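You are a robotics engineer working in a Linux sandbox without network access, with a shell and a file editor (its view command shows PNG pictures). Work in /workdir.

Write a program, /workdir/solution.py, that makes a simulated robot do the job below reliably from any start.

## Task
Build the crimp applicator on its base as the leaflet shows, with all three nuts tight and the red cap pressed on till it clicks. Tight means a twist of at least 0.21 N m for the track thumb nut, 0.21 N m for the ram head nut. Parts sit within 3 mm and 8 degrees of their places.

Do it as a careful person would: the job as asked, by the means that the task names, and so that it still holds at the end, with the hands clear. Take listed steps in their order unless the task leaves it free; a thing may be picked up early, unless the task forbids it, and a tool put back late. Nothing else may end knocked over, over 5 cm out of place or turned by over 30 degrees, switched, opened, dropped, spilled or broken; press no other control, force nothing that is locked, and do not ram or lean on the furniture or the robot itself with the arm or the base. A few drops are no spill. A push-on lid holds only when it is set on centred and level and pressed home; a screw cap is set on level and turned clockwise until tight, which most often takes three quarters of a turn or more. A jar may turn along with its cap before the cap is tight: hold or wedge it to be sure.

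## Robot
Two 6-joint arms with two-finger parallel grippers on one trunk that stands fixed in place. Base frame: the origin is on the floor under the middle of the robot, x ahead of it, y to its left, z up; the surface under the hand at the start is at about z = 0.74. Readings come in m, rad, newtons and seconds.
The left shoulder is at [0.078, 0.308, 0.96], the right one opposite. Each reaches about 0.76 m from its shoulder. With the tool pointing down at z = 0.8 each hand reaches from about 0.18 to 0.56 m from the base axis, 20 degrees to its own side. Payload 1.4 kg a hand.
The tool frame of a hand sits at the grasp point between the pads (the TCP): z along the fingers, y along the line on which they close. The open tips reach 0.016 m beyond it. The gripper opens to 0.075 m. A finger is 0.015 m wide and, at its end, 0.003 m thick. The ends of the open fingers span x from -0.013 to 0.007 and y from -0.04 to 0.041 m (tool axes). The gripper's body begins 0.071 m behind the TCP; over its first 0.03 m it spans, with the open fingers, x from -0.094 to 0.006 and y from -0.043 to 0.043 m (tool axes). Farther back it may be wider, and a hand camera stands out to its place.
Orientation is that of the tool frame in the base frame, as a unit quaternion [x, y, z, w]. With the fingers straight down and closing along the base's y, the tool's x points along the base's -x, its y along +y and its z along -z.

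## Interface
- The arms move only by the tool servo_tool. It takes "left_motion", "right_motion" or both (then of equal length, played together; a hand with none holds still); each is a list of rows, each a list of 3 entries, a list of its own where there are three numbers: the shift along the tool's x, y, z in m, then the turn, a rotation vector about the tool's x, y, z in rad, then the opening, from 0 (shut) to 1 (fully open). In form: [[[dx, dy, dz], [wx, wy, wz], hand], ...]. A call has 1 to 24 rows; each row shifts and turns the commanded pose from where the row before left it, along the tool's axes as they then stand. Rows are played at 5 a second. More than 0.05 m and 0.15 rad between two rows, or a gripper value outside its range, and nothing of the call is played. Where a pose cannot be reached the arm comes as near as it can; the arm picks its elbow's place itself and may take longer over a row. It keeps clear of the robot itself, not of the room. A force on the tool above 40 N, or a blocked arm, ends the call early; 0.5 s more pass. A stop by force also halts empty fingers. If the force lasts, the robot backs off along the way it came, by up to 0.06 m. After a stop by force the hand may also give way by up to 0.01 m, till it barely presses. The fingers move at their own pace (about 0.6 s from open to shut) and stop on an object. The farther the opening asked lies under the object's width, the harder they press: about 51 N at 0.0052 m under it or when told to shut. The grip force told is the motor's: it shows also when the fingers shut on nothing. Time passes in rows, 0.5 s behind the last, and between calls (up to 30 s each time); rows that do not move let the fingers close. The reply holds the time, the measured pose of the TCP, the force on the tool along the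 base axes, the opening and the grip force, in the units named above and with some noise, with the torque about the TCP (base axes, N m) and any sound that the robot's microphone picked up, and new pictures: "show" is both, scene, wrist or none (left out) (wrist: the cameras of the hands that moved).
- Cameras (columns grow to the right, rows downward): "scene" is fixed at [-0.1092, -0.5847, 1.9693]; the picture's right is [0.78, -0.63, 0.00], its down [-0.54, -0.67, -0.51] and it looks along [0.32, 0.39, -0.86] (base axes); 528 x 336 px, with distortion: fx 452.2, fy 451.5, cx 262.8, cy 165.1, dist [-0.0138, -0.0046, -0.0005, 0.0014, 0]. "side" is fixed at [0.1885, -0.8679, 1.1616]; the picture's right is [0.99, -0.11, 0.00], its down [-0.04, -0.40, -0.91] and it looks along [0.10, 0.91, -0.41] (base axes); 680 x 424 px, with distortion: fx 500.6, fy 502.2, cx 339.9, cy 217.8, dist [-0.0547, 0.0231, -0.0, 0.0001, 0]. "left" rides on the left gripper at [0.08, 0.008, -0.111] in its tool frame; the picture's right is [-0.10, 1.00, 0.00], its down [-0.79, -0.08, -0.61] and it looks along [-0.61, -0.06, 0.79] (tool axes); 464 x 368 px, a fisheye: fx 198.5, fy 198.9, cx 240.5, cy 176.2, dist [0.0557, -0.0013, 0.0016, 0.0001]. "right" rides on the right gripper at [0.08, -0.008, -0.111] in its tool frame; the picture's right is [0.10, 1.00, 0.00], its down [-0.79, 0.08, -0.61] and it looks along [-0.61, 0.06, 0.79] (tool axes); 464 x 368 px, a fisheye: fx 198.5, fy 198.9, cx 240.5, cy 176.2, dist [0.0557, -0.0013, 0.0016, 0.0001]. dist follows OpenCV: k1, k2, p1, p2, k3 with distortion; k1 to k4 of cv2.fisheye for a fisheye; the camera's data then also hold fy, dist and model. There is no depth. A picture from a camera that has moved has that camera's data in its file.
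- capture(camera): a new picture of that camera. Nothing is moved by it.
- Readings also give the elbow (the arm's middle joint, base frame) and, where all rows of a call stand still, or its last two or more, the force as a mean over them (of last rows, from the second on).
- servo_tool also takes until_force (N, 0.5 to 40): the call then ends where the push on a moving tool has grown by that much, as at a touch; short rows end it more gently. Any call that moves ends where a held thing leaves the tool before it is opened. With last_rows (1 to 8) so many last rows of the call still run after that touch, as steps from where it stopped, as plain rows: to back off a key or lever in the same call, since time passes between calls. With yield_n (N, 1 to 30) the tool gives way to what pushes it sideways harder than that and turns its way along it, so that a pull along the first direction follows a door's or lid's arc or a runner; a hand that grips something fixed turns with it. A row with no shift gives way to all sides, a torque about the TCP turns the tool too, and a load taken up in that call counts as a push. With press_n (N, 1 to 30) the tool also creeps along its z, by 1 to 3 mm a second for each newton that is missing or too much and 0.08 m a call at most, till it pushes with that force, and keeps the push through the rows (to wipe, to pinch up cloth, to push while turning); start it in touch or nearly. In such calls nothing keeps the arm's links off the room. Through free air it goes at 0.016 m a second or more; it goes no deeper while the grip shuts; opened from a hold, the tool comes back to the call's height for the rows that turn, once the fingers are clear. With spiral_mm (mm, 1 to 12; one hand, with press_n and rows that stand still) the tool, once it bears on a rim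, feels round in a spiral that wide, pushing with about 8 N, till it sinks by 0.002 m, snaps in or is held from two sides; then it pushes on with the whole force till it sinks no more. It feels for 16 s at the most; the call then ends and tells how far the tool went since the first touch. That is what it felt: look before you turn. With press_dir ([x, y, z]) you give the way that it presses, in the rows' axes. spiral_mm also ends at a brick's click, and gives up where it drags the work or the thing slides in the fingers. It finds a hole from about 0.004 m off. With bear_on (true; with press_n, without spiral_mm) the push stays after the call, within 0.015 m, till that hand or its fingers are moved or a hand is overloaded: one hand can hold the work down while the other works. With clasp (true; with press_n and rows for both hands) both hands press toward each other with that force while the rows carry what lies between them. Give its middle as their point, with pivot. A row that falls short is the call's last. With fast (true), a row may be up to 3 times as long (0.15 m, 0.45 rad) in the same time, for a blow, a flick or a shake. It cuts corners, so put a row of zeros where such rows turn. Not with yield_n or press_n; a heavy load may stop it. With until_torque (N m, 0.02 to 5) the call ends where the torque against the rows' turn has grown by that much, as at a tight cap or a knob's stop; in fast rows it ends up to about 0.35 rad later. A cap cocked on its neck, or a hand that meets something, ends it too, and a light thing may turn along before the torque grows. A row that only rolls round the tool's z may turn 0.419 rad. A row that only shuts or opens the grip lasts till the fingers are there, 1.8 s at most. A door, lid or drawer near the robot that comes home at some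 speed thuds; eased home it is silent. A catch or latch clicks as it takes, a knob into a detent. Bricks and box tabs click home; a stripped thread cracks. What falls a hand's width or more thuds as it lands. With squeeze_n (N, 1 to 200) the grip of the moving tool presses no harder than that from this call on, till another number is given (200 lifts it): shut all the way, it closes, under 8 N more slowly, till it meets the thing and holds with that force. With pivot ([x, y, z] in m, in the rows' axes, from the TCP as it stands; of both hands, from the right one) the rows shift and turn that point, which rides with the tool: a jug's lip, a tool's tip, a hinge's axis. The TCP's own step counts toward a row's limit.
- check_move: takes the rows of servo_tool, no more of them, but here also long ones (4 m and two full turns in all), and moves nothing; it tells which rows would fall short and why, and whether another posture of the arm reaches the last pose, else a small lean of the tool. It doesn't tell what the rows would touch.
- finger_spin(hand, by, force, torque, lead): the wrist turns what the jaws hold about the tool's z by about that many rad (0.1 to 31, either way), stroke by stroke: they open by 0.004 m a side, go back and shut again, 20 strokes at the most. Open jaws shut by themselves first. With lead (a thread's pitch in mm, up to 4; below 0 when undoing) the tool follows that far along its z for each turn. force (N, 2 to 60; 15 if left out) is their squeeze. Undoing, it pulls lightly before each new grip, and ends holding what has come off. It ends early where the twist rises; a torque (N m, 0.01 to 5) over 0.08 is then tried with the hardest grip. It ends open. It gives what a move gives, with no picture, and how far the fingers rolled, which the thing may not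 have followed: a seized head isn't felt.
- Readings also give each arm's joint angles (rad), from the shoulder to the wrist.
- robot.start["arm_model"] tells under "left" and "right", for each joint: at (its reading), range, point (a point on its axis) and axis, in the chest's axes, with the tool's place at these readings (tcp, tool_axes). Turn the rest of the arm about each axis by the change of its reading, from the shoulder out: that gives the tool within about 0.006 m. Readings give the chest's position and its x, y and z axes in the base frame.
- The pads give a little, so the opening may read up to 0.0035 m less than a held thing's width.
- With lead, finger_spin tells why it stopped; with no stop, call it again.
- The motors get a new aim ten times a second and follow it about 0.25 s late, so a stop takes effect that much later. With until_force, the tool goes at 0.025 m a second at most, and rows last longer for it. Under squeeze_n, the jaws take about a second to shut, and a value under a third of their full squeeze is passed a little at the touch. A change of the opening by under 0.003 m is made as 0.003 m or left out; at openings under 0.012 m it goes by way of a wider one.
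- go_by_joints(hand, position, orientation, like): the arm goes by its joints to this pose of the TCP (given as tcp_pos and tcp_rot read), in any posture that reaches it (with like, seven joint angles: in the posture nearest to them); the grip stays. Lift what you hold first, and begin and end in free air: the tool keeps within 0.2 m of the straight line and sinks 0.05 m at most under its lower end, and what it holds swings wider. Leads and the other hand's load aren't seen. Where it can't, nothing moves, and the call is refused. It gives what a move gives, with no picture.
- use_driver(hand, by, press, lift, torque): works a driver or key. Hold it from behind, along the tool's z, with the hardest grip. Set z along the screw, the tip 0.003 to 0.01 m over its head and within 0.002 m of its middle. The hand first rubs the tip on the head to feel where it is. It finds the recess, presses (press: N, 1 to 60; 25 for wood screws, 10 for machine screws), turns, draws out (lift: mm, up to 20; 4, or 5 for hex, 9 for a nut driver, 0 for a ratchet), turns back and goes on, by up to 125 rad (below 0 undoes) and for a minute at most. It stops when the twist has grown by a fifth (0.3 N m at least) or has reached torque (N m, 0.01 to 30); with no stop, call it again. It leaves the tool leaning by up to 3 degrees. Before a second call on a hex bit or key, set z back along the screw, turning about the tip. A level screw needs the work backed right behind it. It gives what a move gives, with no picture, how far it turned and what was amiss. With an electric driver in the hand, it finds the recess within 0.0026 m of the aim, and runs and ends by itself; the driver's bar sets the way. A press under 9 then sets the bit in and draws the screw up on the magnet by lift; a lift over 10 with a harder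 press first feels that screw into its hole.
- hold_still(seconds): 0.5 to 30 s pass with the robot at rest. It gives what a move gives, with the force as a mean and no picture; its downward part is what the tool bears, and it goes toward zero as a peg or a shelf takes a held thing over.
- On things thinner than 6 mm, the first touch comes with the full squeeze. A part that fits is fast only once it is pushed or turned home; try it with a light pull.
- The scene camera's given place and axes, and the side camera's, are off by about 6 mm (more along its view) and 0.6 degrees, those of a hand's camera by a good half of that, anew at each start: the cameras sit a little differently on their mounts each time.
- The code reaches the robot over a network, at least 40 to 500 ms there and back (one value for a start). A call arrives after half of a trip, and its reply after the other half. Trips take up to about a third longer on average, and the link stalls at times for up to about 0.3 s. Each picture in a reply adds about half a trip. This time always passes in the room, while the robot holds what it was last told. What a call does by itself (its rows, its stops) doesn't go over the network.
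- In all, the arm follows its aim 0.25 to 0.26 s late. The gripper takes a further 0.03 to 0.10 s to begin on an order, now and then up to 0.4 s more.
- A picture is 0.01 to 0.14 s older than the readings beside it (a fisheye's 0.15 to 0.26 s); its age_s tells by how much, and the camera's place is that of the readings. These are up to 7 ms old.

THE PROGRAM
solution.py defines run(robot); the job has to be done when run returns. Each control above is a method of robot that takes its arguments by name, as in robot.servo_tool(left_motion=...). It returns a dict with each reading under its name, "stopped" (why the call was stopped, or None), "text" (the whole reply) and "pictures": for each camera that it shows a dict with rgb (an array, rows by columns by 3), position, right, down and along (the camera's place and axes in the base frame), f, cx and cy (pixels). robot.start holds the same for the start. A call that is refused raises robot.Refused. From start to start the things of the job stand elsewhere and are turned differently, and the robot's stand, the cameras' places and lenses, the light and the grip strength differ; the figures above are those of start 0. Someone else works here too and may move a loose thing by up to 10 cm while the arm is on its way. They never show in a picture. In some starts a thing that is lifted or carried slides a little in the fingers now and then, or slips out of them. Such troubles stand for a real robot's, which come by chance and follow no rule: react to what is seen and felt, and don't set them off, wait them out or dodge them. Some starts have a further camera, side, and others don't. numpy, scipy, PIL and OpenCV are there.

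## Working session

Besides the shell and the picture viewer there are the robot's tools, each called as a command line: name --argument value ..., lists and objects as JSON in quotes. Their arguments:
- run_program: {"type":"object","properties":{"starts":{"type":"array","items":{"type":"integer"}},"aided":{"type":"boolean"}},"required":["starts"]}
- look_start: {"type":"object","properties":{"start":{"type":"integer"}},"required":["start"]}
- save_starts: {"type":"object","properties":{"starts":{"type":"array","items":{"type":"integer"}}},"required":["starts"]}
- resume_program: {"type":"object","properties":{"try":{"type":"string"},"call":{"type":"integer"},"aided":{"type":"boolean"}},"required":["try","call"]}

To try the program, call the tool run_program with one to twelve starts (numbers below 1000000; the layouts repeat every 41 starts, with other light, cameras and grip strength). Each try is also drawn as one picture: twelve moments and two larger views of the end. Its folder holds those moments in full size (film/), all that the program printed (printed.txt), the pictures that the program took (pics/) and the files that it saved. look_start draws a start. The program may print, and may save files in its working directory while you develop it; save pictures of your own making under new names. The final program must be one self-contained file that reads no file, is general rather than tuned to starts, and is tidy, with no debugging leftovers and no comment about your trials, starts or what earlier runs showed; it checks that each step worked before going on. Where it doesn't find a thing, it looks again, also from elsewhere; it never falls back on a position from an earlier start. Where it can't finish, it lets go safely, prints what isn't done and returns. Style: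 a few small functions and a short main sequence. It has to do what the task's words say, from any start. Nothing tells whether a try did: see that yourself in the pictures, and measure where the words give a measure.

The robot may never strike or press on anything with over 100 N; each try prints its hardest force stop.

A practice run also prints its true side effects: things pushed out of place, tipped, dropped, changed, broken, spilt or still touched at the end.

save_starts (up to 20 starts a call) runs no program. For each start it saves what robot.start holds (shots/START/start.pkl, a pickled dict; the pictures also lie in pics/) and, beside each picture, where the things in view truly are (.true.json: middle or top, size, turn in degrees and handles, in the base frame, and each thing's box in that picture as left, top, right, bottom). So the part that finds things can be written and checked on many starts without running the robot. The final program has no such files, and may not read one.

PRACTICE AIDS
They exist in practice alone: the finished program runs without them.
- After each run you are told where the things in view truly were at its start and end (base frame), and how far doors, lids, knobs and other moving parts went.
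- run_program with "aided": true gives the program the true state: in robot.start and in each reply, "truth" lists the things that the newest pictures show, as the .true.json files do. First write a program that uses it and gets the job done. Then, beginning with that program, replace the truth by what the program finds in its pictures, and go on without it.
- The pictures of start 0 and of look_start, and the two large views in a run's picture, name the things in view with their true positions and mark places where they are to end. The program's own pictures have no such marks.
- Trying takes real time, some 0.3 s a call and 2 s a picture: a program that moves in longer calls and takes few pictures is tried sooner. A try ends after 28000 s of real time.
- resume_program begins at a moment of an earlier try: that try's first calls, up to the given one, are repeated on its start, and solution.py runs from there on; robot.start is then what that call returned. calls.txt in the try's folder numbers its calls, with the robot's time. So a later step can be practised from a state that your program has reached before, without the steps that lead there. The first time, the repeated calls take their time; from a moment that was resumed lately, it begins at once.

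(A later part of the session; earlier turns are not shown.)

run_program --starts '[286,287,288,290,291,292,293,311,317,320,321,343]'

```text
start 286: the program ran to its end; ended at 2399 s after 1084 calls; force stops 0; side effects: none; picture: runs/073_start286/film.png
truly, at the start (base frame, m): applicator base middle [0.579, -0.015, 0.778], turned -91.0 degrees; track spacer middle [0.389, 0.206, 0.748], turned 91.0 degrees; drag washer middle [0.495, 0.21, 0.752], turned -90.0 degrees; track spacer middle [0.572, 0.328, 0.756], turned -32.0 degrees; drag washer middle [0.495, 0.15, 0.752], turned -90.0 degrees; feed track middle [0.44, 0.305, 0.753], turned -90.0 degrees; strip guide middle [0.51, 0.305, 0.752], turned -90.0 degrees; pivot bush middle [0.709, 0.081, 0.746], turned -138.0 degrees; feed lever middle [0.654, 0.273, 0.753], turned -37.0 degrees; applicator ram middle [0.586, -0.225, 0.8], turned -90.0 degrees; wire anvil middle [0.434, -0.273, 0.761], turned -128.0 degrees; wire crimper middle [0.627, -0.315, 0.779], turned -90.0 degrees; insulation anvil middle [0.409, -0.459, 0.753], turned -140.0 degrees; insulation crimper middle [0.627, -0.385, 0.779], turned -90.0 degrees; wire dial middle [0.486, -0.184, 0.753], turned -119.0 degrees; insulation dial middle [0.483, -0.274, 0.753], turned 26.0 degrees
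truly, at the end (base frame, m): applicator base middle [0.479, -0.021, 0.778], turned -146.0 degrees; track spacer middle [0.538, 0.036, 0.766], turned -15.0 degrees; drag washer middle [0.487, 0.002, 0.794], turned -128.0 degrees; track spacer middle [0.488, 0.003, 0.766], turned -120.0 degrees; drag washer middle [0.538, 0.036, 0.794], turned 148.0 degrees; feed track middle [0.503, 0.014, 0.779], turned -147.0 degrees; strip guide middle [0.513, 0.02, 0.786], turned -147.0 degrees; pivot bush middle [0.557, -0.013, 0.764], turned 158.0 degrees; feed lever middle [0.534, -0.027, 0.775], turned -147.0 degrees; applicator ram middle [0.44, -0.052, 0.824], turned -146.0 degrees; wire anvil middle [0.435, -0.046, 0.773], turned -147.0 degrees; wire crimper middle [0.436, -0.045, 0.827], turned -147.0 degrees; insulation anvil middle [0.423, -0.028, 0.773], turned -146.0 degrees; insulation crimper middle [0.424, -0.027, 0.826], turned -147.0 degrees; wire dial middle [0.455, -0.074, 0.847], turned -46.0 degrees; insulation dial middle [0.455, -0.074, 0.857], turned 98.0 degrees
feed lever: the feed lever does not go in
head nut: the head nut is not between the fingers
head nut: stopped in row 16 (right hand): the held thing left the tool; the commanded pose is now the measured one
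head nut: the base is not to be seen
head nut: the base is not to be seen
head nut: the base is not to be seen
head nut: the base is not to be seen
head nut: the base is not to be seen
head nut: the base is not to be seen
head nut: the base is not to be seen
head nut: the base is not to be seen
head nut: the base is not to be seen
head nut: the base is not to be seen
head nut: the base is not to be seen
head nut: the base is not to be seen
Stopped, as gave up on the head nut. Not done: head nut.

start 287: the program ran to its end; ended at 1907 s after 883 calls; force stops 0; side effects: none; picture: runs/073_start287/film.png
truly, at the start (base frame, m): applicator base middle [0.435, 0.02, 0.778], turned -90.0 degrees; track spacer middle [0.285, 0.26, 0.756], turned -90.0 degrees; drag washer middle [0.361, 0.272, 0.752], turned 148.0 degrees; track spacer middle [0.355, 0.213, 0.756], turned -45.0 degrees; drag washer middle [0.251, 0.209, 0.752], turned 81.0 degrees; feed track middle [0.266, 0.334, 0.753], turned 31.0 degrees; strip guide middle [0.36, 0.355, 0.752], turned -90.0 degrees; pivot bush middle [0.477, 0.26, 0.754], turned -90.0 degrees; feed lever middle [0.431, 0.416, 0.753], turned -139.0 degrees; applicator ram middle [0.387, -0.196, 0.761], turned -66.0 degrees; wire anvil middle [0.429, -0.166, 0.761], turned -96.0 degrees; wire crimper middle [0.477, -0.265, 0.779], turned -90.0 degrees; insulation anvil middle [0.252, -0.327, 0.761], turned -137.0 degrees; insulation crimper middle [0.477, -0.335, 0.779], turned -90.0 degrees; wire dial middle [0.293, -0.138, 0.753], turned -130.0 degrees; insulation dial middle [0.26, -0.205, 0.753], turned 51.0 degrees
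truly, at the end (base frame, m): applicator base middle [0.435, 0.02, 0.778], turned -90.0 degrees; track spacer middle [0.42, 0.1, 0.766], turned -16.0 degrees; drag washer middle [0.42, 0.04, 0.794], turned 33.0 degrees; track spacer middle [0.42, 0.04, 0.766], turned -142.0 degrees; drag washer middle [0.419, 0.1, 0.794], turned -152.0 degrees; feed track middle [0.42, 0.06, 0.779], turned -90.0 degrees; strip guide middle [0.42, 0.07, 0.786], turned 89.0 degrees; pivot bush middle [0.471, 0.09, 0.764], turned 54.0 degrees; feed lever middle [0.471, 0.064, 0.775], turned -90.0 degrees; applicator ram middle [0.44, -0.03, 0.824], turned -90.0 degrees; wire anvil middle [0.432, -0.03, 0.773], turned -90.0 degrees; wire crimper middle [0.432, -0.03, 0.827], turned -89.0 degrees; insulation anvil middle [0.41, -0.03, 0.773], turned -90.0 degrees; insulation crimper middle [0.41, -0.03, 0.827], turned -90.0 degrees; wire dial middle [0.466, -0.03, 0.847], turned 116.0 degrees; insulation dial middle [0.466, -0.03, 0.857], turned -50.0 degrees
ram: the ram does not go in
ram: the ram does not go in
The applicator is built: the cap has clicked and the three nuts are tight.

start 288: the program ran to its end; ended at 2008 s after 902 calls; force stops 0; side effects: none; picture: runs/073_start288/film.png
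truly, at the start (base frame, m): applicator base middle [0.485, 0.07, 0.778], turned -90.0 degrees; track spacer middle [0.335, 0.31, 0.756], turned -90.0 degrees; drag washer middle [0.395, 0.31, 0.752], turned -90.0 degrees; track spacer middle [0.377, 0.21, 0.752], turned 23.0 degrees; drag washer middle [0.484, 0.23, 0.752], turned -103.0 degrees; feed track middle [0.34, 0.405, 0.753], turned -90.0 degrees; strip guide middle [0.41, 0.405, 0.752], turned -90.0 degrees; pivot bush middle [0.58, 0.181, 0.746], turned -12.0 degrees; feed lever middle [0.499, 0.382, 0.753], turned -4.0 degrees; applicator ram middle [0.308, -0.067, 0.758], turned -26.0 degrees; wire anvil middle [0.493, -0.191, 0.761], turned -22.0 degrees; wire crimper middle [0.527, -0.215, 0.779], turned -90.0 degrees; insulation anvil middle [0.281, -0.304, 0.753], turned -89.0 degrees; insulation crimper middle [0.527, -0.285, 0.779], turned -90.0 degrees; wire dial middle [0.337, -0.194, 0.753], turned 39.0 degrees; insulation dial middle [0.409, -0.175, 0.753], turned 119.0 degrees
truly, at the end (base frame, m): applicator base middle [0.485, 0.07, 0.778], turned -90.0 degrees; track spacer middle [0.469, 0.151, 0.766], turned -24.0 degrees; drag washer middle [0.469, 0.15, 0.794], turned -87.0 degrees; track spacer middle [0.47, 0.09, 0.766], turned 116.0 degrees; drag washer middle [0.47, 0.091, 0.794], turned -99.0 degrees; feed track middle [0.469, 0.11, 0.779], turned -90.0 degrees; strip guide middle [0.47, 0.12, 0.786], turned 90.0 degrees; pivot bush middle [0.52, 0.14, 0.764], turned -20.0 degrees; feed lever middle [0.521, 0.114, 0.775], turned -90.0 degrees; applicator ram middle [0.49, 0.021, 0.824], turned -91.0 degrees; wire anvil middle [0.482, 0.02, 0.773], turned -90.0 degrees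; wire crimper middle [0.481, 0.021, 0.827], turned -91.0 degrees; insulation anvil middle [0.46, 0.02, 0.773], turned 90.0 degrees; insulation crimper middle [0.459, 0.021, 0.826], turned -91.0 degrees; wire dial middle [0.516, 0.02, 0.847], turned 106.0 degrees; insulation dial middle [0.516, 0.02, 0.857], turned -178.0 degrees
insulation anvil: the insulation anvil is not where it was
ram: the ram does not go in
ram: the ram does not go in
The applicator is built: the cap has clicked and the three nuts are tight.

start 290: the program ran to its end; ended at 1709 s after 772 calls; force stops 0; side effects: none; picture: runs/073_start290/film.png
truly, at the start (base frame, m): applicator base middle [0.485, -0.03, 0.778], turned -90.0 degrees; track spacer middle [0.313, 0.197, 0.756], turned 60.0 degrees; drag washer middle [0.403, 0.211, 0.752], turned -87.0 degrees; track spacer middle [0.461, 0.393, 0.752], turned -59.0 degrees; drag washer middle [0.327, 0.118, 0.752], turned 35.0 degrees; feed track middle [0.343, 0.302, 0.753], turned -87.0 degrees; strip guide middle [0.413, 0.306, 0.752], turned -87.0 degrees; pivot bush middle [0.631, 0.026, 0.746], turned -115.0 degrees; feed lever middle [0.515, 0.251, 0.753], turned 11.0 degrees; applicator ram middle [0.486, -0.225, 0.8], turned -90.0 degrees; wire anvil middle [0.425, -0.295, 0.761], turned -31.0 degrees; wire crimper middle [0.527, -0.315, 0.779], turned -90.0 degrees; insulation anvil middle [0.308, -0.342, 0.761], turned -99.0 degrees; insulation crimper middle [0.527, -0.385, 0.779], turned -90.0 degrees; wire dial middle [0.304, -0.253, 0.753], turned 156.0 degrees; insulation dial middle [0.413, -0.221, 0.753], turned 80.0 degrees
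truly, at the end (base frame, m): applicator base middle [0.485, -0.03, 0.778], turned -90.0 degrees; track spacer middle [0.469, 0.05, 0.766], turned 149.0 degrees; drag washer middle [0.469, -0.01, 0.794], turned 79.0 degrees; track spacer middle [0.47, -0.01, 0.766], turned 171.0 degrees; drag washer middle [0.469, 0.05, 0.794], turned -170.0 degrees; feed track middle [0.469, 0.01, 0.779], turned -90.0 degrees; strip guide middle [0.469, 0.02, 0.786], turned -90.0 degrees; pivot bush middle [0.521, 0.039, 0.764], turned -120.0 degrees; feed lever middle [0.521, 0.014, 0.775], turned -90.0 degrees; applicator ram middle [0.49, -0.08, 0.824], turned -90.0 degrees; wire anvil middle [0.482, -0.08, 0.773], turned -90.0 degrees; wire crimper middle [0.481, -0.08, 0.827], turned 90.0 degrees; insulation anvil middle [0.46, -0.08, 0.773], turned 90.0 degrees; insulation crimper middle [0.459, -0.08, 0.826], turned -90.0 degrees; wire dial middle [0.516, -0.08, 0.847], turned -137.0 degrees; insulation dial middle [0.516, -0.08, 0.857], turned 51.0 degrees
The applicator is built: the cap has clicked and the three nuts are tight.

start 291: the program ran to its end; ended at 2044 s after 856 calls; force stops 0; side effects: none; picture: runs/073_start291/film.png
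truly, at the start (base frame, m): applicator base middle [0.432, 0.125, 0.778], turned -91.0 degrees; track spacer middle [0.289, 0.376, 0.756], turned -154.0 degrees; drag washer middle [0.345, 0.36, 0.752], turned -90.0 degrees; track spacer middle [0.269, 0.327, 0.756], turned -12.0 degrees; drag washer middle [0.323, 0.265, 0.749], turned -67.0 degrees; feed track middle [0.255, 0.456, 0.753], turned 176.0 degrees; strip guide middle [0.36, 0.455, 0.752], turned -90.0 degrees; pivot bush middle [0.477, 0.36, 0.754], turned -90.0 degrees; feed lever middle [0.455, 0.509, 0.753], turned 44.0 degrees; applicator ram middle [0.436, -0.075, 0.8], turned -90.0 degrees; wire anvil middle [0.359, 0.0, 0.749], turned 92.0 degrees; wire crimper middle [0.477, -0.165, 0.779], turned -90.0 degrees; insulation anvil middle [0.265, -0.178, 0.761], turned 60.0 degrees; insulation crimper middle [0.477, -0.235, 0.779], turned -90.0 degrees; wire dial middle [0.264, -0.073, 0.753], turned -17.0 degrees; insulation dial middle [0.316, -0.135, 0.753], turned 56.0 degrees
truly, at the end (base frame, m): applicator base middle [0.432, 0.125, 0.778], turned -91.0 degrees; track spacer middle [0.418, 0.206, 0.766], turned -97.0 degrees; drag washer middle [0.418, 0.205, 0.794], turned -177.0 degrees; track spacer middle [0.417, 0.146, 0.766], turned -15.0 degrees; drag washer middle [0.417, 0.146, 0.794], turned -72.0 degrees; feed track middle [0.417, 0.165, 0.779], turned -91.0 degrees; strip guide middle [0.417, 0.176, 0.786], turned 89.0 degrees; pivot bush middle [0.468, 0.195, 0.764], turned -112.0 degrees; feed lever middle [0.468, 0.168, 0.775], turned -91.0 degrees; applicator ram middle [0.436, 0.076, 0.824], turned -91.0 degrees; wire anvil middle [0.428, 0.075, 0.773], turned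 -91.0 degrees; wire crimper middle [0.428, 0.075, 0.827], turned -92.0 degrees; insulation anvil middle [0.406, 0.075, 0.773], turned 89.0 degrees; insulation crimper middle [0.406, 0.076, 0.827], turned -92.0 degrees; wire dial middle [0.462, 0.075, 0.847], turned 54.0 degrees; insulation dial middle [0.462, 0.075, 0.857], turned 81.0 degrees
pivot bush: the pivot bush is not under the hand
pivot bush: the pivot bush is not where it was
The applicator is built: the cap has clicked and the three nuts are tight.

start 292: the program ran to its end; ended at 1822 s after 808 calls; force stops 0; side effects: none; picture: runs/073_start292/film.png
truly, at the start (base frame, m): applicator base middle [0.485, 0.02, 0.778], turned -90.0 degrees; track spacer middle [0.291, 0.277, 0.752], turned 177.0 degrees; drag washer middle [0.412, 0.24, 0.752], turned -87.0 degrees; track spacer middle [0.481, 0.174, 0.756], turned -116.0 degrees; drag washer middle [0.296, 0.215, 0.75], turned 35.0 degrees; feed track middle [0.34, 0.355, 0.753], turned -90.0 degrees; strip guide middle [0.41, 0.355, 0.752], turned -90.0 degrees; pivot bush middle [0.625, 0.127, 0.746], turned 76.0 degrees; feed lever middle [0.47, 0.356, 0.753], turned -90.0 degrees; applicator ram middle [0.486, -0.175, 0.8], turned -90.0 degrees; wire anvil middle [0.487, -0.228, 0.761], turned 49.0 degrees; wire crimper middle [0.527, -0.265, 0.779], turned -90.0 degrees; insulation anvil middle [0.44, -0.387, 0.761], turned -87.0 degrees; insulation crimper middle [0.527, -0.335, 0.779], turned -90.0 degrees; wire dial middle [0.358, -0.174, 0.753], turned -145.0 degrees; insulation dial middle [0.427, -0.229, 0.753], turned -159.0 degrees
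truly, at the end (base frame, m): applicator base middle [0.485, 0.02, 0.778], turned -90.0 degrees; track spacer middle [0.47, 0.041, 0.766], turned 117.0 degrees; drag washer middle [0.47, 0.1, 0.794], turned -124.0 degrees; track spacer middle [0.47, 0.1, 0.766], turned -120.0 degrees; drag washer middle [0.469, 0.04, 0.794], turned -106.0 degrees; feed track middle [0.469, 0.059, 0.779], turned -90.0 degrees; strip guide middle [0.47, 0.069, 0.786], turned 90.0 degrees; pivot bush middle [0.521, 0.09, 0.764], turned 62.0 degrees; feed lever middle [0.52, 0.063, 0.775], turned -90.0 degrees; applicator ram middle [0.49, -0.03, 0.824], turned -90.0 degrees; wire anvil middle [0.482, -0.03, 0.773], turned 90.0 degrees; wire crimper middle [0.482, -0.03, 0.827], turned -91.0 degrees; insulation anvil middle [0.46, -0.03, 0.773], turned 90.0 degrees; insulation crimper middle [0.46, -0.03, 0.826], turned -90.0 degrees; wire dial middle [0.516, -0.03, 0.847], turned -108.0 degrees; insulation dial middle [0.516, -0.029, 0.857], turned -107.0 degrees
feed lever: the feed lever has left the fingers
The applicator is built: the cap has clicked and the three nuts are tight.

start 293: the program ran to its end; ended at 2098 s after 947 calls; force stops 0; side effects: none; picture: runs/073_start293/film.png
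truly, at the start (base frame, m): applicator base middle [0.485, 0.12, 0.778], turned -90.0 degrees; track spacer middle [0.279, 0.367, 0.75], turned 87.0 degrees; drag washer middle [0.394, 0.358, 0.752], turned -89.0 degrees; track spacer middle [0.497, 0.294, 0.756], turned -83.0 degrees; drag washer middle [0.395, 0.298, 0.752], turned -89.0 degrees; feed track middle [0.337, 0.452, 0.753], turned -89.0 degrees; strip guide middle [0.407, 0.454, 0.752], turned -89.0 degrees; pivot bush middle [0.619, 0.211, 0.746], turned -93.0 degrees; feed lever middle [0.497, 0.527, 0.753], turned -151.0 degrees; applicator ram middle [0.486, -0.075, 0.8], turned -90.0 degrees; wire anvil middle [0.402, -0.086, 0.761], turned 18.0 degrees; wire crimper middle [0.527, -0.165, 0.779], turned -90.0 degrees; insulation anvil middle [0.306, -0.266, 0.761], turned 5.0 degrees; insulation crimper middle [0.527, -0.235, 0.779], turned -90.0 degrees; wire dial middle [0.399, -0.028, 0.753], turned 146.0 degrees; insulation dial middle [0.413, -0.134, 0.753], turned 28.0 degrees
truly, at the end (base frame, m): applicator base middle [0.485, 0.12, 0.778], turned -90.0 degrees; track spacer middle [0.47, 0.141, 0.766], turned -156.0 degrees; drag washer middle [0.47, 0.14, 0.794], turned -91.0 degrees; track spacer middle [0.469, 0.2, 0.766], turned 29.0 degrees; drag washer middle [0.47, 0.2, 0.794], turned 90.0 degrees; feed track middle [0.469, 0.159, 0.779], turned -90.0 degrees; strip guide middle [0.47, 0.17, 0.786], turned 90.0 degrees; pivot bush middle [0.521, 0.19, 0.764], turned -123.0 degrees; feed lever middle [0.52, 0.162, 0.775], turned -90.0 degrees; applicator ram middle [0.49, 0.071, 0.824], turned -91.0 degrees; wire anvil middle [0.482, 0.07, 0.773], turned 90.0 degrees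; wire crimper middle [0.481, 0.071, 0.827], turned -91.0 degrees; insulation anvil middle [0.46, 0.07, 0.773], turned -90.0 degrees; insulation crimper middle [0.459, 0.072, 0.827], turned -91.0 degrees; wire dial middle [0.516, 0.07, 0.847], turned 82.0 degrees; insulation dial middle [0.517, 0.07, 0.857], turned 50.0 degrees
pivot bush: the pivot bush is not where it was
track spacer: the track spacer is not where it was
track spacer: the track spacer is not where it was
The applicator is built: the cap has clicked and the three nuts are tight.

start 311: the program ran to its end; ended at 2209 s after 950 calls; force stops 0; side effects: none; picture: runs/073_start311/film.png
truly, at the start (base frame, m): applicator base middle [0.485, -0.08, 0.778], turned -90.0 degrees; track spacer middle [0.291, 0.227, 0.752], turned -11.0 degrees; drag washer middle [0.401, 0.179, 0.752], turned -146.0 degrees; track spacer middle [0.505, 0.243, 0.756], turned 75.0 degrees; drag washer middle [0.411, 0.062, 0.748], turned -116.0 degrees; feed track middle [0.34, 0.255, 0.753], turned -90.0 degrees; strip guide middle [0.41, 0.255, 0.752], turned -90.0 degrees; pivot bush middle [0.601, 0.038, 0.746], turned 139.0 degrees; feed lever middle [0.57, 0.228, 0.753], turned -142.0 degrees; applicator ram middle [0.486, -0.275, 0.8], turned -90.0 degrees; wire anvil middle [0.421, -0.34, 0.761], turned 152.0 degrees; wire crimper middle [0.527, -0.365, 0.779], turned -90.0 degrees; insulation anvil middle [0.286, -0.411, 0.753], turned -86.0 degrees; insulation crimper middle [0.527, -0.435, 0.779], turned -90.0 degrees; wire dial middle [0.362, -0.251, 0.753], turned -151.0 degrees; insulation dial middle [0.322, -0.325, 0.753], turned -132.0 degrees
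truly, at the end (base frame, m): applicator base middle [0.485, -0.08, 0.778], turned -90.0 degrees; track spacer middle [0.47, -0.06, 0.766], turned -160.0 degrees; drag washer middle [0.469, 0.0, 0.794], turned 174.0 degrees; track spacer middle [0.469, 0.0, 0.766], turned -136.0 degrees; drag washer middle [0.469, -0.06, 0.794], turned 97.0 degrees; feed track middle [0.469, -0.04, 0.779], turned -90.0 degrees; strip guide middle [0.47, -0.031, 0.786], turned 90.0 degrees; pivot bush middle [0.521, -0.011, 0.764], turned 129.0 degrees; feed lever middle [0.521, -0.038, 0.775], turned -90.0 degrees; applicator ram middle [0.49, -0.129, 0.824], turned -91.0 degrees; wire anvil middle [0.482, -0.13, 0.773], turned 89.0 degrees; wire crimper middle [0.482, -0.13, 0.827], turned 90.0 degrees; insulation anvil middle [0.46, -0.13, 0.773], turned 90.0 degrees; insulation crimper middle [0.46, -0.129, 0.827], turned 90.0 degrees; wire dial middle [0.516, -0.13, 0.847], turned -171.0 degrees; insulation dial middle [0.517, -0.13, 0.857], turned 132.0 degrees
feed lever: stopped in row 3 (right hand): the held thing left the tool; the commanded pose is now the measured one
insulation crimper: stopped in row 7 (right hand): the held thing left the tool; the commanded pose is now the measured one
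The applicator is built: the cap has clicked and the three nuts are tight.

start 317: the program ran to its end; ended at 3177 s after 1284 calls; force stops 0; side effects: none; picture: runs/073_start317/film.png
truly, at the start (base frame, m): applicator base middle [0.585, -0.03, 0.778], turned -90.0 degrees; track spacer middle [0.391, 0.209, 0.752], turned 65.0 degrees; drag washer middle [0.495, 0.21, 0.752], turned -90.0 degrees; track spacer middle [0.447, 0.098, 0.75], turned 4.0 degrees; drag washer middle [0.568, 0.344, 0.752], turned 107.0 degrees; feed track middle [0.44, 0.305, 0.753], turned -90.0 degrees; strip guide middle [0.51, 0.305, 0.752], turned -90.0 degrees; pivot bush middle [0.63, 0.174, 0.754], turned -171.0 degrees; feed lever middle [0.531, 0.387, 0.75], turned 179.0 degrees; applicator ram middle [0.586, -0.225, 0.8], turned -90.0 degrees; wire anvil middle [0.412, -0.191, 0.761], turned 33.0 degrees; wire crimper middle [0.627, -0.315, 0.779], turned -90.0 degrees; insulation anvil middle [0.378, -0.432, 0.753], turned -110.0 degrees; insulation crimper middle [0.627, -0.385, 0.779], turned -90.0 degrees; wire dial middle [0.497, -0.181, 0.753], turned -32.0 degrees; insulation dial middle [0.482, -0.299, 0.753], turned 116.0 degrees
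truly, at the end (base frame, m): applicator base middle [0.585, -0.03, 0.778], turned -90.0 degrees; track spacer middle [0.57, -0.01, 0.766], turned -44.0 degrees; drag washer middle [0.57, -0.011, 0.794], turned -66.0 degrees; track spacer middle [0.57, 0.051, 0.766], turned 72.0 degrees; drag washer middle [0.571, 0.05, 0.794], turned 63.0 degrees; feed track middle [0.57, 0.009, 0.779], turned -90.0 degrees; strip guide middle [0.57, 0.021, 0.786], turned -90.0 degrees; pivot bush middle [0.621, 0.04, 0.764], turned -178.0 degrees; feed lever middle [0.621, 0.013, 0.775], turned -90.0 degrees; applicator ram middle [0.59, -0.079, 0.824], turned -92.0 degrees; wire anvil middle [0.582, -0.08, 0.773], turned 90.0 degrees; wire crimper middle [0.581, -0.079, 0.827], turned -92.0 degrees; insulation anvil middle [0.56, -0.08, 0.773], turned 90.0 degrees; insulation crimper middle [0.559, -0.078, 0.827], turned -92.0 degrees; wire dial middle [0.616, -0.08, 0.847], turned -2.0 degrees; insulation dial middle [0.616, -0.08, 0.857], turned -178.0 degrees
drag washer: the drag washer does not come to lie as it should
drag washer: the drag washer does not come to lie as it should
thumb nut: stopped in row 6 (left hand): the held thing left the tool; the commanded pose is now the measured one
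The applicator is built: the cap has clicked and the three nuts are tight.

start 320: the program ran to its end; ended at 2402 s after 1007 calls; force stops 0; side effects: none; picture: runs/073_start320/film.png
truly, at the start (base frame, m): applicator base middle [0.535, 0.02, 0.778], turned -90.0 degrees; track spacer middle [0.341, 0.25, 0.752], turned -158.0 degrees; drag washer middle [0.445, 0.26, 0.752], turned -90.0 degrees; track spacer middle [0.553, 0.15, 0.75], turned 6.0 degrees; drag washer middle [0.547, 0.438, 0.749], turned -33.0 degrees; feed track middle [0.342, 0.343, 0.752], turned 124.0 degrees; strip guide middle [0.46, 0.355, 0.752], turned -90.0 degrees; pivot bush middle [0.664, 0.095, 0.746], turned 163.0 degrees; feed lever middle [0.597, 0.322, 0.753], turned -119.0 degrees; applicator ram middle [0.469, -0.189, 0.761], turned -166.0 degrees; wire anvil middle [0.455, -0.249, 0.761], turned -136.0 degrees; wire crimper middle [0.577, -0.265, 0.779], turned -90.0 degrees; insulation anvil middle [0.471, -0.332, 0.761], turned 102.0 degrees; insulation crimper middle [0.577, -0.335, 0.779], turned -90.0 degrees; wire dial middle [0.346, -0.173, 0.752], turned -139.0 degrees; insulation dial middle [0.366, -0.26, 0.753], turned 133.0 degrees
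truly, at the end (base frame, m): applicator base middle [0.535, 0.02, 0.778], turned -90.0 degrees; track spacer middle [0.52, 0.041, 0.766], turned 59.0 degrees; drag washer middle [0.52, 0.1, 0.794], turned -89.0 degrees; track spacer middle [0.519, 0.1, 0.766], turned 166.0 degrees; drag washer middle [0.519, 0.04, 0.794], turned -84.0 degrees; feed track middle [0.519, 0.06, 0.779], turned -90.0 degrees; strip guide middle [0.52, 0.07, 0.786], turned -90.0 degrees; pivot bush middle [0.571, 0.09, 0.764], turned 151.0 degrees; feed lever middle [0.571, 0.063, 0.775], turned -90.0 degrees; applicator ram middle [0.54, -0.029, 0.824], turned -92.0 degrees; wire anvil middle [0.532, -0.029, 0.773], turned 90.0 degrees; wire crimper middle [0.532, -0.028, 0.827], turned -92.0 degrees; insulation anvil middle [0.51, -0.03, 0.773], turned -90.0 degrees; insulation crimper middle [0.51, -0.028, 0.827], turned -92.0 degrees; wire dial middle [0.567, -0.029, 0.847], turned -7.0 degrees; insulation dial middle [0.567, -0.03, 0.857], turned 126.0 degrees
red cap: the red cap does not click
red cap: the red cap does not click
head nut: the head nut is not under the hand
head nut: the head nut is not where it was
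The applicator is built: the cap has clicked and the three nuts are tight.

start 321: the program ran to its end; ended at 2040 s after 897 calls; force stops 0; side effects: none; picture: runs/073_start321/film.png
truly, at the start (base frame, m): applicator base middle [0.585, 0.07, 0.778], turned -90.0 degrees; track spacer middle [0.435, 0.31, 0.756], turned -90.0 degrees; drag washer middle [0.495, 0.31, 0.752], turned -90.0 degrees; track spacer middle [0.404, 0.267, 0.756], turned -179.0 degrees; drag washer middle [0.495, 0.25, 0.752], turned -90.0 degrees; feed track middle [0.44, 0.405, 0.753], turned -90.0 degrees; strip guide middle [0.51, 0.405, 0.752], turned -90.0 degrees; pivot bush middle [0.627, 0.31, 0.754], turned -90.0 degrees; feed lever middle [0.602, 0.44, 0.753], turned 64.0 degrees; applicator ram middle [0.586, -0.125, 0.8], turned -90.0 degrees; wire anvil middle [0.54, -0.167, 0.761], turned 15.0 degrees; wire crimper middle [0.627, -0.215, 0.779], turned -90.0 degrees; insulation anvil middle [0.391, -0.289, 0.753], turned -71.0 degrees; insulation crimper middle [0.627, -0.285, 0.779], turned -90.0 degrees; wire dial middle [0.496, -0.159, 0.753], turned -93.0 degrees; insulation dial middle [0.425, -0.149, 0.753], turned -141.0 degrees
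truly, at the end (base frame, m): applicator base middle [0.585, 0.07, 0.778], turned -90.0 degrees; track spacer middle [0.57, 0.09, 0.766], turned 88.0 degrees; drag washer middle [0.569, 0.15, 0.794], turned 86.0 degrees; track spacer middle [0.57, 0.15, 0.766], turned -18.0 degrees; drag washer middle [0.57, 0.091, 0.794], turned -134.0 degrees; feed track middle [0.57, 0.11, 0.779], turned -90.0 degrees; strip guide middle [0.57, 0.121, 0.786], turned -90.0 degrees; pivot bush middle [0.621, 0.14, 0.764], turned -122.0 degrees; feed lever middle [0.621, 0.114, 0.775], turned -90.0 degrees; applicator ram middle [0.59, 0.021, 0.824], turned -91.0 degrees; wire anvil middle [0.582, 0.021, 0.773], turned -90.0 degrees; wire crimper middle [0.581, 0.021, 0.827], turned -91.0 degrees; insulation anvil middle [0.56, 0.02, 0.773], turned -90.0 degrees; insulation crimper middle [0.559, 0.022, 0.826], turned -91.0 degrees; wire dial middle [0.616, 0.02, 0.847], turned -38.0 degrees; insulation dial middle [0.616, 0.02, 0.857], turned -133.0 degrees
feed lever: the feed lever is not where it was
The applicator is built: the cap has clicked and the three nuts are tight.

start 343: the program ran to its end; ended at 2396 s after 1105 calls; force stops 0; side effects: none; picture: runs/073_start343/film.png
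truly, at the start (base frame, m): applicator base middle [0.585, 0.02, 0.778], turned -90.0 degrees; track spacer middle [0.387, 0.354, 0.748], turned 52.0 degrees; drag washer middle [0.495, 0.26, 0.752], turned -90.0 degrees; track spacer middle [0.417, 0.176, 0.756], turned -17.0 degrees; drag washer middle [0.498, 0.22, 0.752], turned 47.0 degrees; feed track middle [0.44, 0.355, 0.753], turned -90.0 degrees; strip guide middle [0.51, 0.355, 0.752], turned -90.0 degrees; pivot bush middle [0.738, 0.089, 0.746], turned 162.0 degrees; feed lever middle [0.609, 0.392, 0.753], turned -142.0 degrees; applicator ram middle [0.586, -0.175, 0.8], turned -90.0 degrees; wire anvil middle [0.434, -0.212, 0.761], turned 26.0 degrees; wire crimper middle [0.627, -0.265, 0.779], turned -90.0 degrees; insulation anvil middle [0.476, -0.415, 0.749], turned 69.0 degrees; insulation crimper middle [0.627, -0.335, 0.779], turned -90.0 degrees; wire dial middle [0.471, -0.155, 0.753], turned -121.0 degrees; insulation dial middle [0.493, -0.228, 0.753], turned 67.0 degrees
truly, at the end (base frame, m): applicator base middle [0.585, 0.02, 0.778], turned -90.0 degrees; track spacer middle [0.57, 0.04, 0.766], turned 45.0 degrees; drag washer middle [0.57, 0.1, 0.794], turned 54.0 degrees; track spacer middle [0.57, 0.1, 0.766], turned -43.0 degrees; drag washer middle [0.571, 0.04, 0.794], turned 19.0 degrees; feed track middle [0.57, 0.06, 0.779], turned -90.0 degrees; strip guide middle [0.571, 0.07, 0.786], turned 90.0 degrees; pivot bush middle [0.622, 0.09, 0.764], turned 116.0 degrees; feed lever middle [0.621, 0.063, 0.775], turned -90.0 degrees; applicator ram middle [0.59, -0.029, 0.824], turned -91.0 degrees; wire anvil middle [0.582, -0.03, 0.773], turned 92.0 degrees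; wire crimper middle [0.582, -0.029, 0.827], turned -92.0 degrees; insulation anvil middle [0.56, -0.03, 0.773], turned 90.0 degrees; insulation crimper middle [0.56, -0.029, 0.826], turned -91.0 degrees; wire dial middle [0.616, -0.029, 0.847], turned -167.0 degrees; insulation dial middle [0.616, -0.029, 0.857], turned 126.0 degrees
pivot bush: the pivot bush is not where it was
insulation anvil: the insulation anvil does not go in
drag washer: the drag washer is not where it was
thumb nut: the thumb nut is not between the fingers
The applicator is built: the cap has clicked and the three nuts are tight.
```

```bash
cd /workdir && cp solution.py final_v3.py && grep -l "ram does not go in" runs/0[5-7]*/printed.txt | tr '\n' ' '; echo; grep -n "TOWER_TOP =\|STUD_TOP.*=\|TOWER_TOP," src/b_models.py | head -3; ls runs/073_start286/pics | grep png | sort -n | awk -F_ '$1>900 {printf "%s ", $0}'; echo; tail -n 125 runs/073_start286/calls.txt | awk '{printf "%s:%s:%s ", $1,$2,substr($4,1,1)}'; sed -n 60,104p src/n_screwing.py; sed -n 35,112p src/g_bench.py
```

```text
runs/060_start206/printed.txt runs/073_start287/printed.txt runs/073_start288/printed.txt 
7:PLATE_TOP, STUD_TOP, PIVOT_TOP, TOWER_TOP, BLOCK_TOP, CHANNEL_TOP = 17.8, 70, 50, 76, 30, 44
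8:RAM_TOP, RAM_STUD_TOP = 102, 134
223:         Step(RAM, (*TOWER, 34), TOWER_TOP, 10),
903_right.png 906_right.png 910_right.png 914_right.png 920_right.png 1015_right.png 1017_right.png 1019_right.png 1021_right.png 1024_right.png 1026_right.png 1028_right.png 1030_right.png 1033_right.png 1035_right.png 1037_right.png 1039_right.png 1042_right.png 1044_right.png 1046_right.png 1048_right.png 1051_right.png 1053_right.png 1055_right.png 1058_right.png 1061_right.png 1063_right.png 1065_right.png 1067_right.png 1070_right.png 1072_right.png 1074_right.png 1076_right.png 1079_right.png 1081_right.png 1083_right.png 1085_right.png 1088_right.png 1090_right.png 1092_right.png 1094_right.png 1097_right.png 1099_right.png 1101_right.png 1103_right.png 1107_right.png 1109_right.png 1111_right.png 1113_right.png 1116_right.png 1118_right.png 1120_right.png 1122_right.png 1125_right.png 1127_right.png 1129_right.png 1131_right.png 1134_right.png 1136_right.png 1138_right.png 1140_right.png 1143_right.png 1145_right.png 1147_right.png 1149_right.png 
960:2097.0:s 961:2097.8:s 962:2101.3:s 963:2102.2:s 964:2106.1:s 965:2107.0:s 966:2110.3:g 967:2112.6:s 968:2113.4:s 969:2118.7:s 970:2119.6:s 971:2124.2:s 972:2125.0:s 973:2128.9:s 974:2129.8:s 975:2133.1:g 976:2134.8:s 977:2135.7:s 978:2140.1:s 979:2140.9:s 980:2146.1:s 981:2146.9:s 982:2151.6:s 983:2152.4:s 984:2155.5:g 985:2157.0:s 986:2157.8:s 987:2161.6:s 988:2162.5:s 989:2166.9:s 990:2167.8:s 991:2173.0:s 992:2173.9:s 993:2177.1:g 994:2179.3:s 995:2180.2:s 996:2183.8:s 997:2184.6:s 998:2188.6:s 999:2189.4:s 1000:2193.8:s 1001:2194.7:s 1002:2197.9:g 1003:2200.8:s 1004:2201.6:s 1005:2206.3:s 1006:2207.2:s 1007:2210.9:s 1008:2211.7:s 1009:2215.7:s 1010:2216.6:s 1011:2219.7:g 1012:2222.0:s 1013:2222.9:s 1014:2228.1:s 1015:2228.9:s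 1016:2233.5:s 1017:2234.4:s 1018:2238.1:s 1019:2238.9:s 1020:2242.0:g 1021:2243.6:s 1022:2244.5:s 1023:2249.0:s 1024:2249.9:s 1025:2255.1:s 1026:2255.9:s 1027:2260.5:s 1028:2261.3:s 1029:2264.3:g 1030:2265.8:s 1031:2266.6:s 1032:2270.3:s 1033:2271.2:s 1034:2275.6:s 1035:2276.5:s 1036:2281.7:s 1037:2282.5:s 1038:2285.6:g 1039:2287.9:s 1040:2288.8:s 1041:2292.5:s 1042:2293.3:s 1043:2297.1:s 1044:2298.1:s 1045:2302.6:s 1046:2303.4:s 1047:2306.2:g 1048:2309.1:s 1049:2310.0:s 1050:2314.5:s 1051:2315.3:s 1052:2319.1:s 1053:2319.9:s 1054:2323.7:s 1055:2324.6:s 1056:2327.9:g 1057:2330.2:s 1058:2331.0:s 1059:2336.2:s 1060:2337.0:s 1061:2341.6:s 1062:2342.4:s 1063:2346.2:s 1064:2347.1:s 1065:2350.3:g 1066:2351.9:s 1067:2352.8:s 1068:2357.7:s 1069:2358.5:s 1070:2363.7:s 1071:2364.6:s 1072:2369.1:s 1073:2370.0:s 1074:2373.2:g 1075:2374.7:s 1076:2375.5:s 1077:2379.4:s 1078:2380.3:s 1079:2384.8:s 1080:2385.7:s 1081:2390.9:s 1082:2391.8:s 1083:2394.8:g 1084:2398.9:s         return path[1:] + arm.droop + FRICTION * np.sign(np.diff(path, axis=0)) + push

    def regrip(self):
        """Opens the fingers, goes back to the stroke's beginning and shuts them."""
        arm, wide = self.arm, (self.width + STROKE_SLACK) / OPENING
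        for _ in range(3):
            back = self.arc(self.angle, self.high, 0.4)
            aims = [backward(arm.sign, arm.aim), *back, back[-1], back[-1]]
            played = arm.send(aims, [wide] * (len(aims) - 1) + [0], rest=0, fast=True)
            if played or arm.stop:
                break
        arm.read(arm.reply)
        if not played or abs(arm.width - self.width) > 4 * MM:
            raise Trouble(f"the {self.step.kind.name} is not between the fingers")

    def stroke(self):
        """Turns the nut: fast till it is snug, then slowly. Counts how often in a row the twist has stopped the hand."""
        arm = self.arm
        if self.stops:
            arm.send(self.arc(self.high, max(self.low, self.high - 1.2), 0.06, 2), rest=0, until_torque=TIGHT)
        else:
            arm.send(self.arc(self.high, self.low, 0.4, 2), rest=0, fast=True, until_torque=SNUG)
        arm.read(arm.reply)
        self.bench.turns += (self.high - self.angle) / (2 * np.pi)
        self.stops = self.stops + 1 if arm.stop else 0
        note("   stroke %.0f total %.2f" % ((self.high - self.angle) / DEG, self.bench.turns), self.stops, (inverse(self.hands(0) @ inverse(self.hold)) @ arm.hand @ inverse(self.hold))[:3, 3] / MM, "w %.1f" % (arm.width / MM), arm.force, arm.reply[arm.side + "_ft_torque"])
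        if arm.stop and "torque" not in arm.stop:
            raise Trouble(f"the hand is stopped in turning the {self.step.kind.name}")

    def run(self):
        """Screws the nut down till it withstands the twist for tight again and again. Returns the arm that did it."""
        arm, bench, wide = self.arm, self.bench, self.width + STROKE_SLACK
        view = stand_off(bench, arm, self.hands(self.high), wide)
        self.seat = stud_base(bench, self.step, view) @ self.step.seat
        show(view, self.step.kind.shape, self.seat)
        try:
            arm.glide(self.hands(self.high), pace=6 * MM, grip=wide / OPENING)
            for _ in range(int((THREAD_TURNS + 2) * 2 * np.pi / (self.high - self.low)) + 8):
                self.regrip()
                self.stroke()
                if self.stops >= (3 if bench.turns > THREAD_TURNS - 1.5 else 7):
                    return arm
        finally:
            withdraw(arm, wide)
        raise Trouble(f"the {self.step.kind.name} does not come tight")
class Bench:
    def __init__(self, arms, base):
        self.arms, self.base, self.first_base = arms, base, base
        self.boards = [base @ LEFT_PLACE, base @ RIGHT_PLACE]
        self.loose = [Part(step.kind, self.boards[step.kind not in LEFT_KINDS]) for step in STEPS]
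        self.seated, self.misses, self.dice = [], [], np.random.default_rng(0)
        self.stale = True  # whether things have to be looked for afresh
        self.turns = 0.0   # how far the nut that was set on last has been turned

    def floor(self):
        return [(TABLE, shift(z=TABLE_Z)), (LEFT_BOARD, self.boards[0]), (RIGHT_BOARD, self.boards[1])]

    def applicator(self, without=None):
        seated = [(step.kind.shape, self.base @ step.seat) for step in self.seated if step is not without]
        return [(BASE, self.base), *seated]

    def lying(self, without=()):
        """The loose parts whose places are known."""
        return [(part.shape, part.at) for part in self.loose if part.merit and part not in without]

    def things(self, without=None):
        """Everything that stands on the table and the boards."""
        fixed = [(TRUNK, np.eye(4)), (LEAFLET, self.first_base), (NEIGHBOURS, self.first_base), (HOLDERS, self.boards[1])]
        return fixed + self.applicator(without) + self.lying([without])

    def other(self, arm):
        return self.arms[arm is self.arms[0]]

    def obstacles(self, arm):
        return self.floor() + self.things() + self.other(arm).zones()

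    def at_home(self, kind, at):
        return kind in HOMES and norm(kind.centre(at) - kind.centre(self.boards[1] @ HOMES[kind])) < 6 * MM

    def steps_under(self, kind, at, radius=12 * MM):
        """The steps still to do whose pins or slot a part of their kind is on or over in this pose."""
        to_do = [step for step in STEPS if step.kind is kind and step not in self.seated]
        seats = HALVES if kind is TRACK else HALVES[:1]
        ways = {step: kind.centre(at) - kind.centre(self.base @ step.seat @ seats) for step in to_do}
        return [step for step, way in ways.items() if norm(way[:, :2]).min() < radius and way[0, 2] > -2.5 * MM]

    def lift(self, part):
        """How far the part has to be raised to be clear of what it lies in or on."""
        pins = [(step.entry + 4) * MM + TABLE_Z - part.kind.lowest(part.at) for step in self.steps_under(part.kind, part.at)]
        heights = np.arange(24, 70, 2) * MM
        caught = heights[clearance(part.shape, raised(part.at, heights), self.applicator()) < -1.5 * MM] + 7 * MM
        return max([part.kind.lift * MM if self.at_home(part.kind, part.at) else 30 * MM, *(pins or caught)])

    def times_missed(self, kind, at):
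        """How often a close look has not borne out a part of this kind there."""
        return sum(other is kind and norm(centre - kind.centre(at)) < 12 * MM for other, centre in self.misses)

    def call_on(self, arm):
        """Gets the other arm out of this one's way."""
        park(self.other(arm), self.obstacles(self.other(arm)))

    def see_base(self, view):
        """The base's pose as this view has it."""
        others, error = self.applicator()[1:], spread(0.02, 0.01)
        found = fit(BASE, self.base, [view], spread(2, 0.5), others, view_error=error)
        if found.support < 0.35:
            start = view.slid(BASE, self.base, 11, others, (0,))
            slid = fit(BASE, self.base, [view], spread(3, 0.5), others, MEDIUM, start, error)
            again = best_fit(BASE, self.base, [view], np.diag(spread(3, 0.5)), others, 8, error)
            note("  base first", round(found.support, 2), round(slid.support, 2), round(again.support, 2))
            found = max(found, slid, again, key=lambda found: found.support)
        note("  base", round(found.support, 2), found.count, mmdeg(gap(found.at, self.base)))
        if not is_base(found):
            show(view, BASE, found.at)
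            raise Surprise("the base is not where it was")
        return found.at

    def find_base(self, arm):
        self.call_on(arm)
        found = on_table(search_base(arm, self.obstacles(arm), self.seated, self.base)[1].at)
        if np.abs(gap(found, self.base) / spread(3, 1)).max() > 1:
            note("base moved", mmdeg(gap(found, self.base)))
            self.base = found
```

View /workdir/runs/073_start286/film.png

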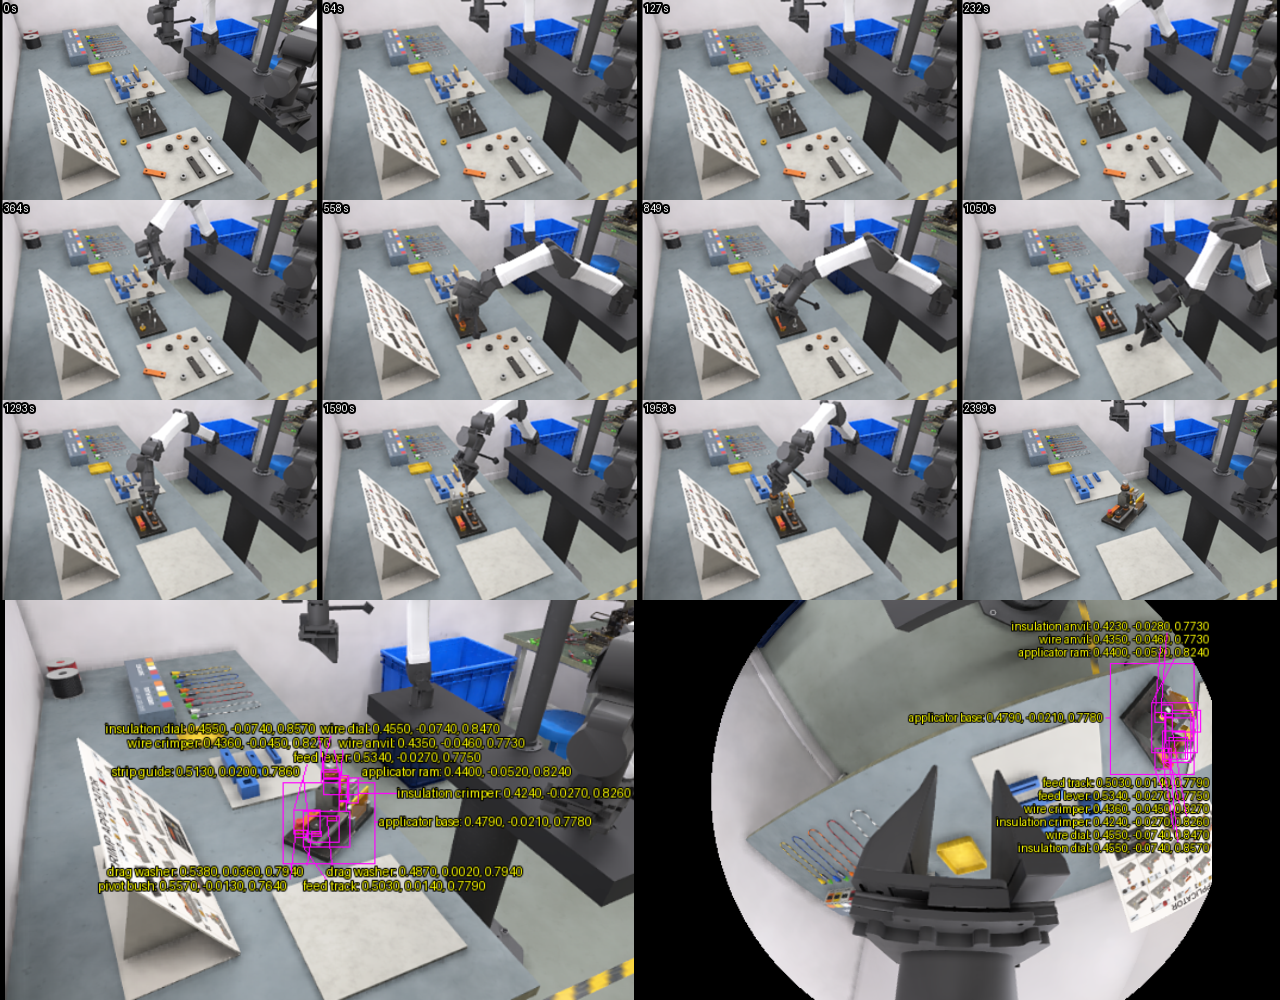

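```bash
cd /workdir && cmp solution.py final_v3.py && echo same && timeout 120 python dev/ends.py 073; ls -la v/ends_073_*
```

```text
same
-rw-r--r-- 1 agent agent 1764332 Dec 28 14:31 v/ends_073_0.png
-rw-r--r-- 1 agent agent 1779251 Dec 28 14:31 v/ends_073_1.png
-rw-r--r-- 1 agent agent 1714984 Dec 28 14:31 v/ends_073_2.png
```

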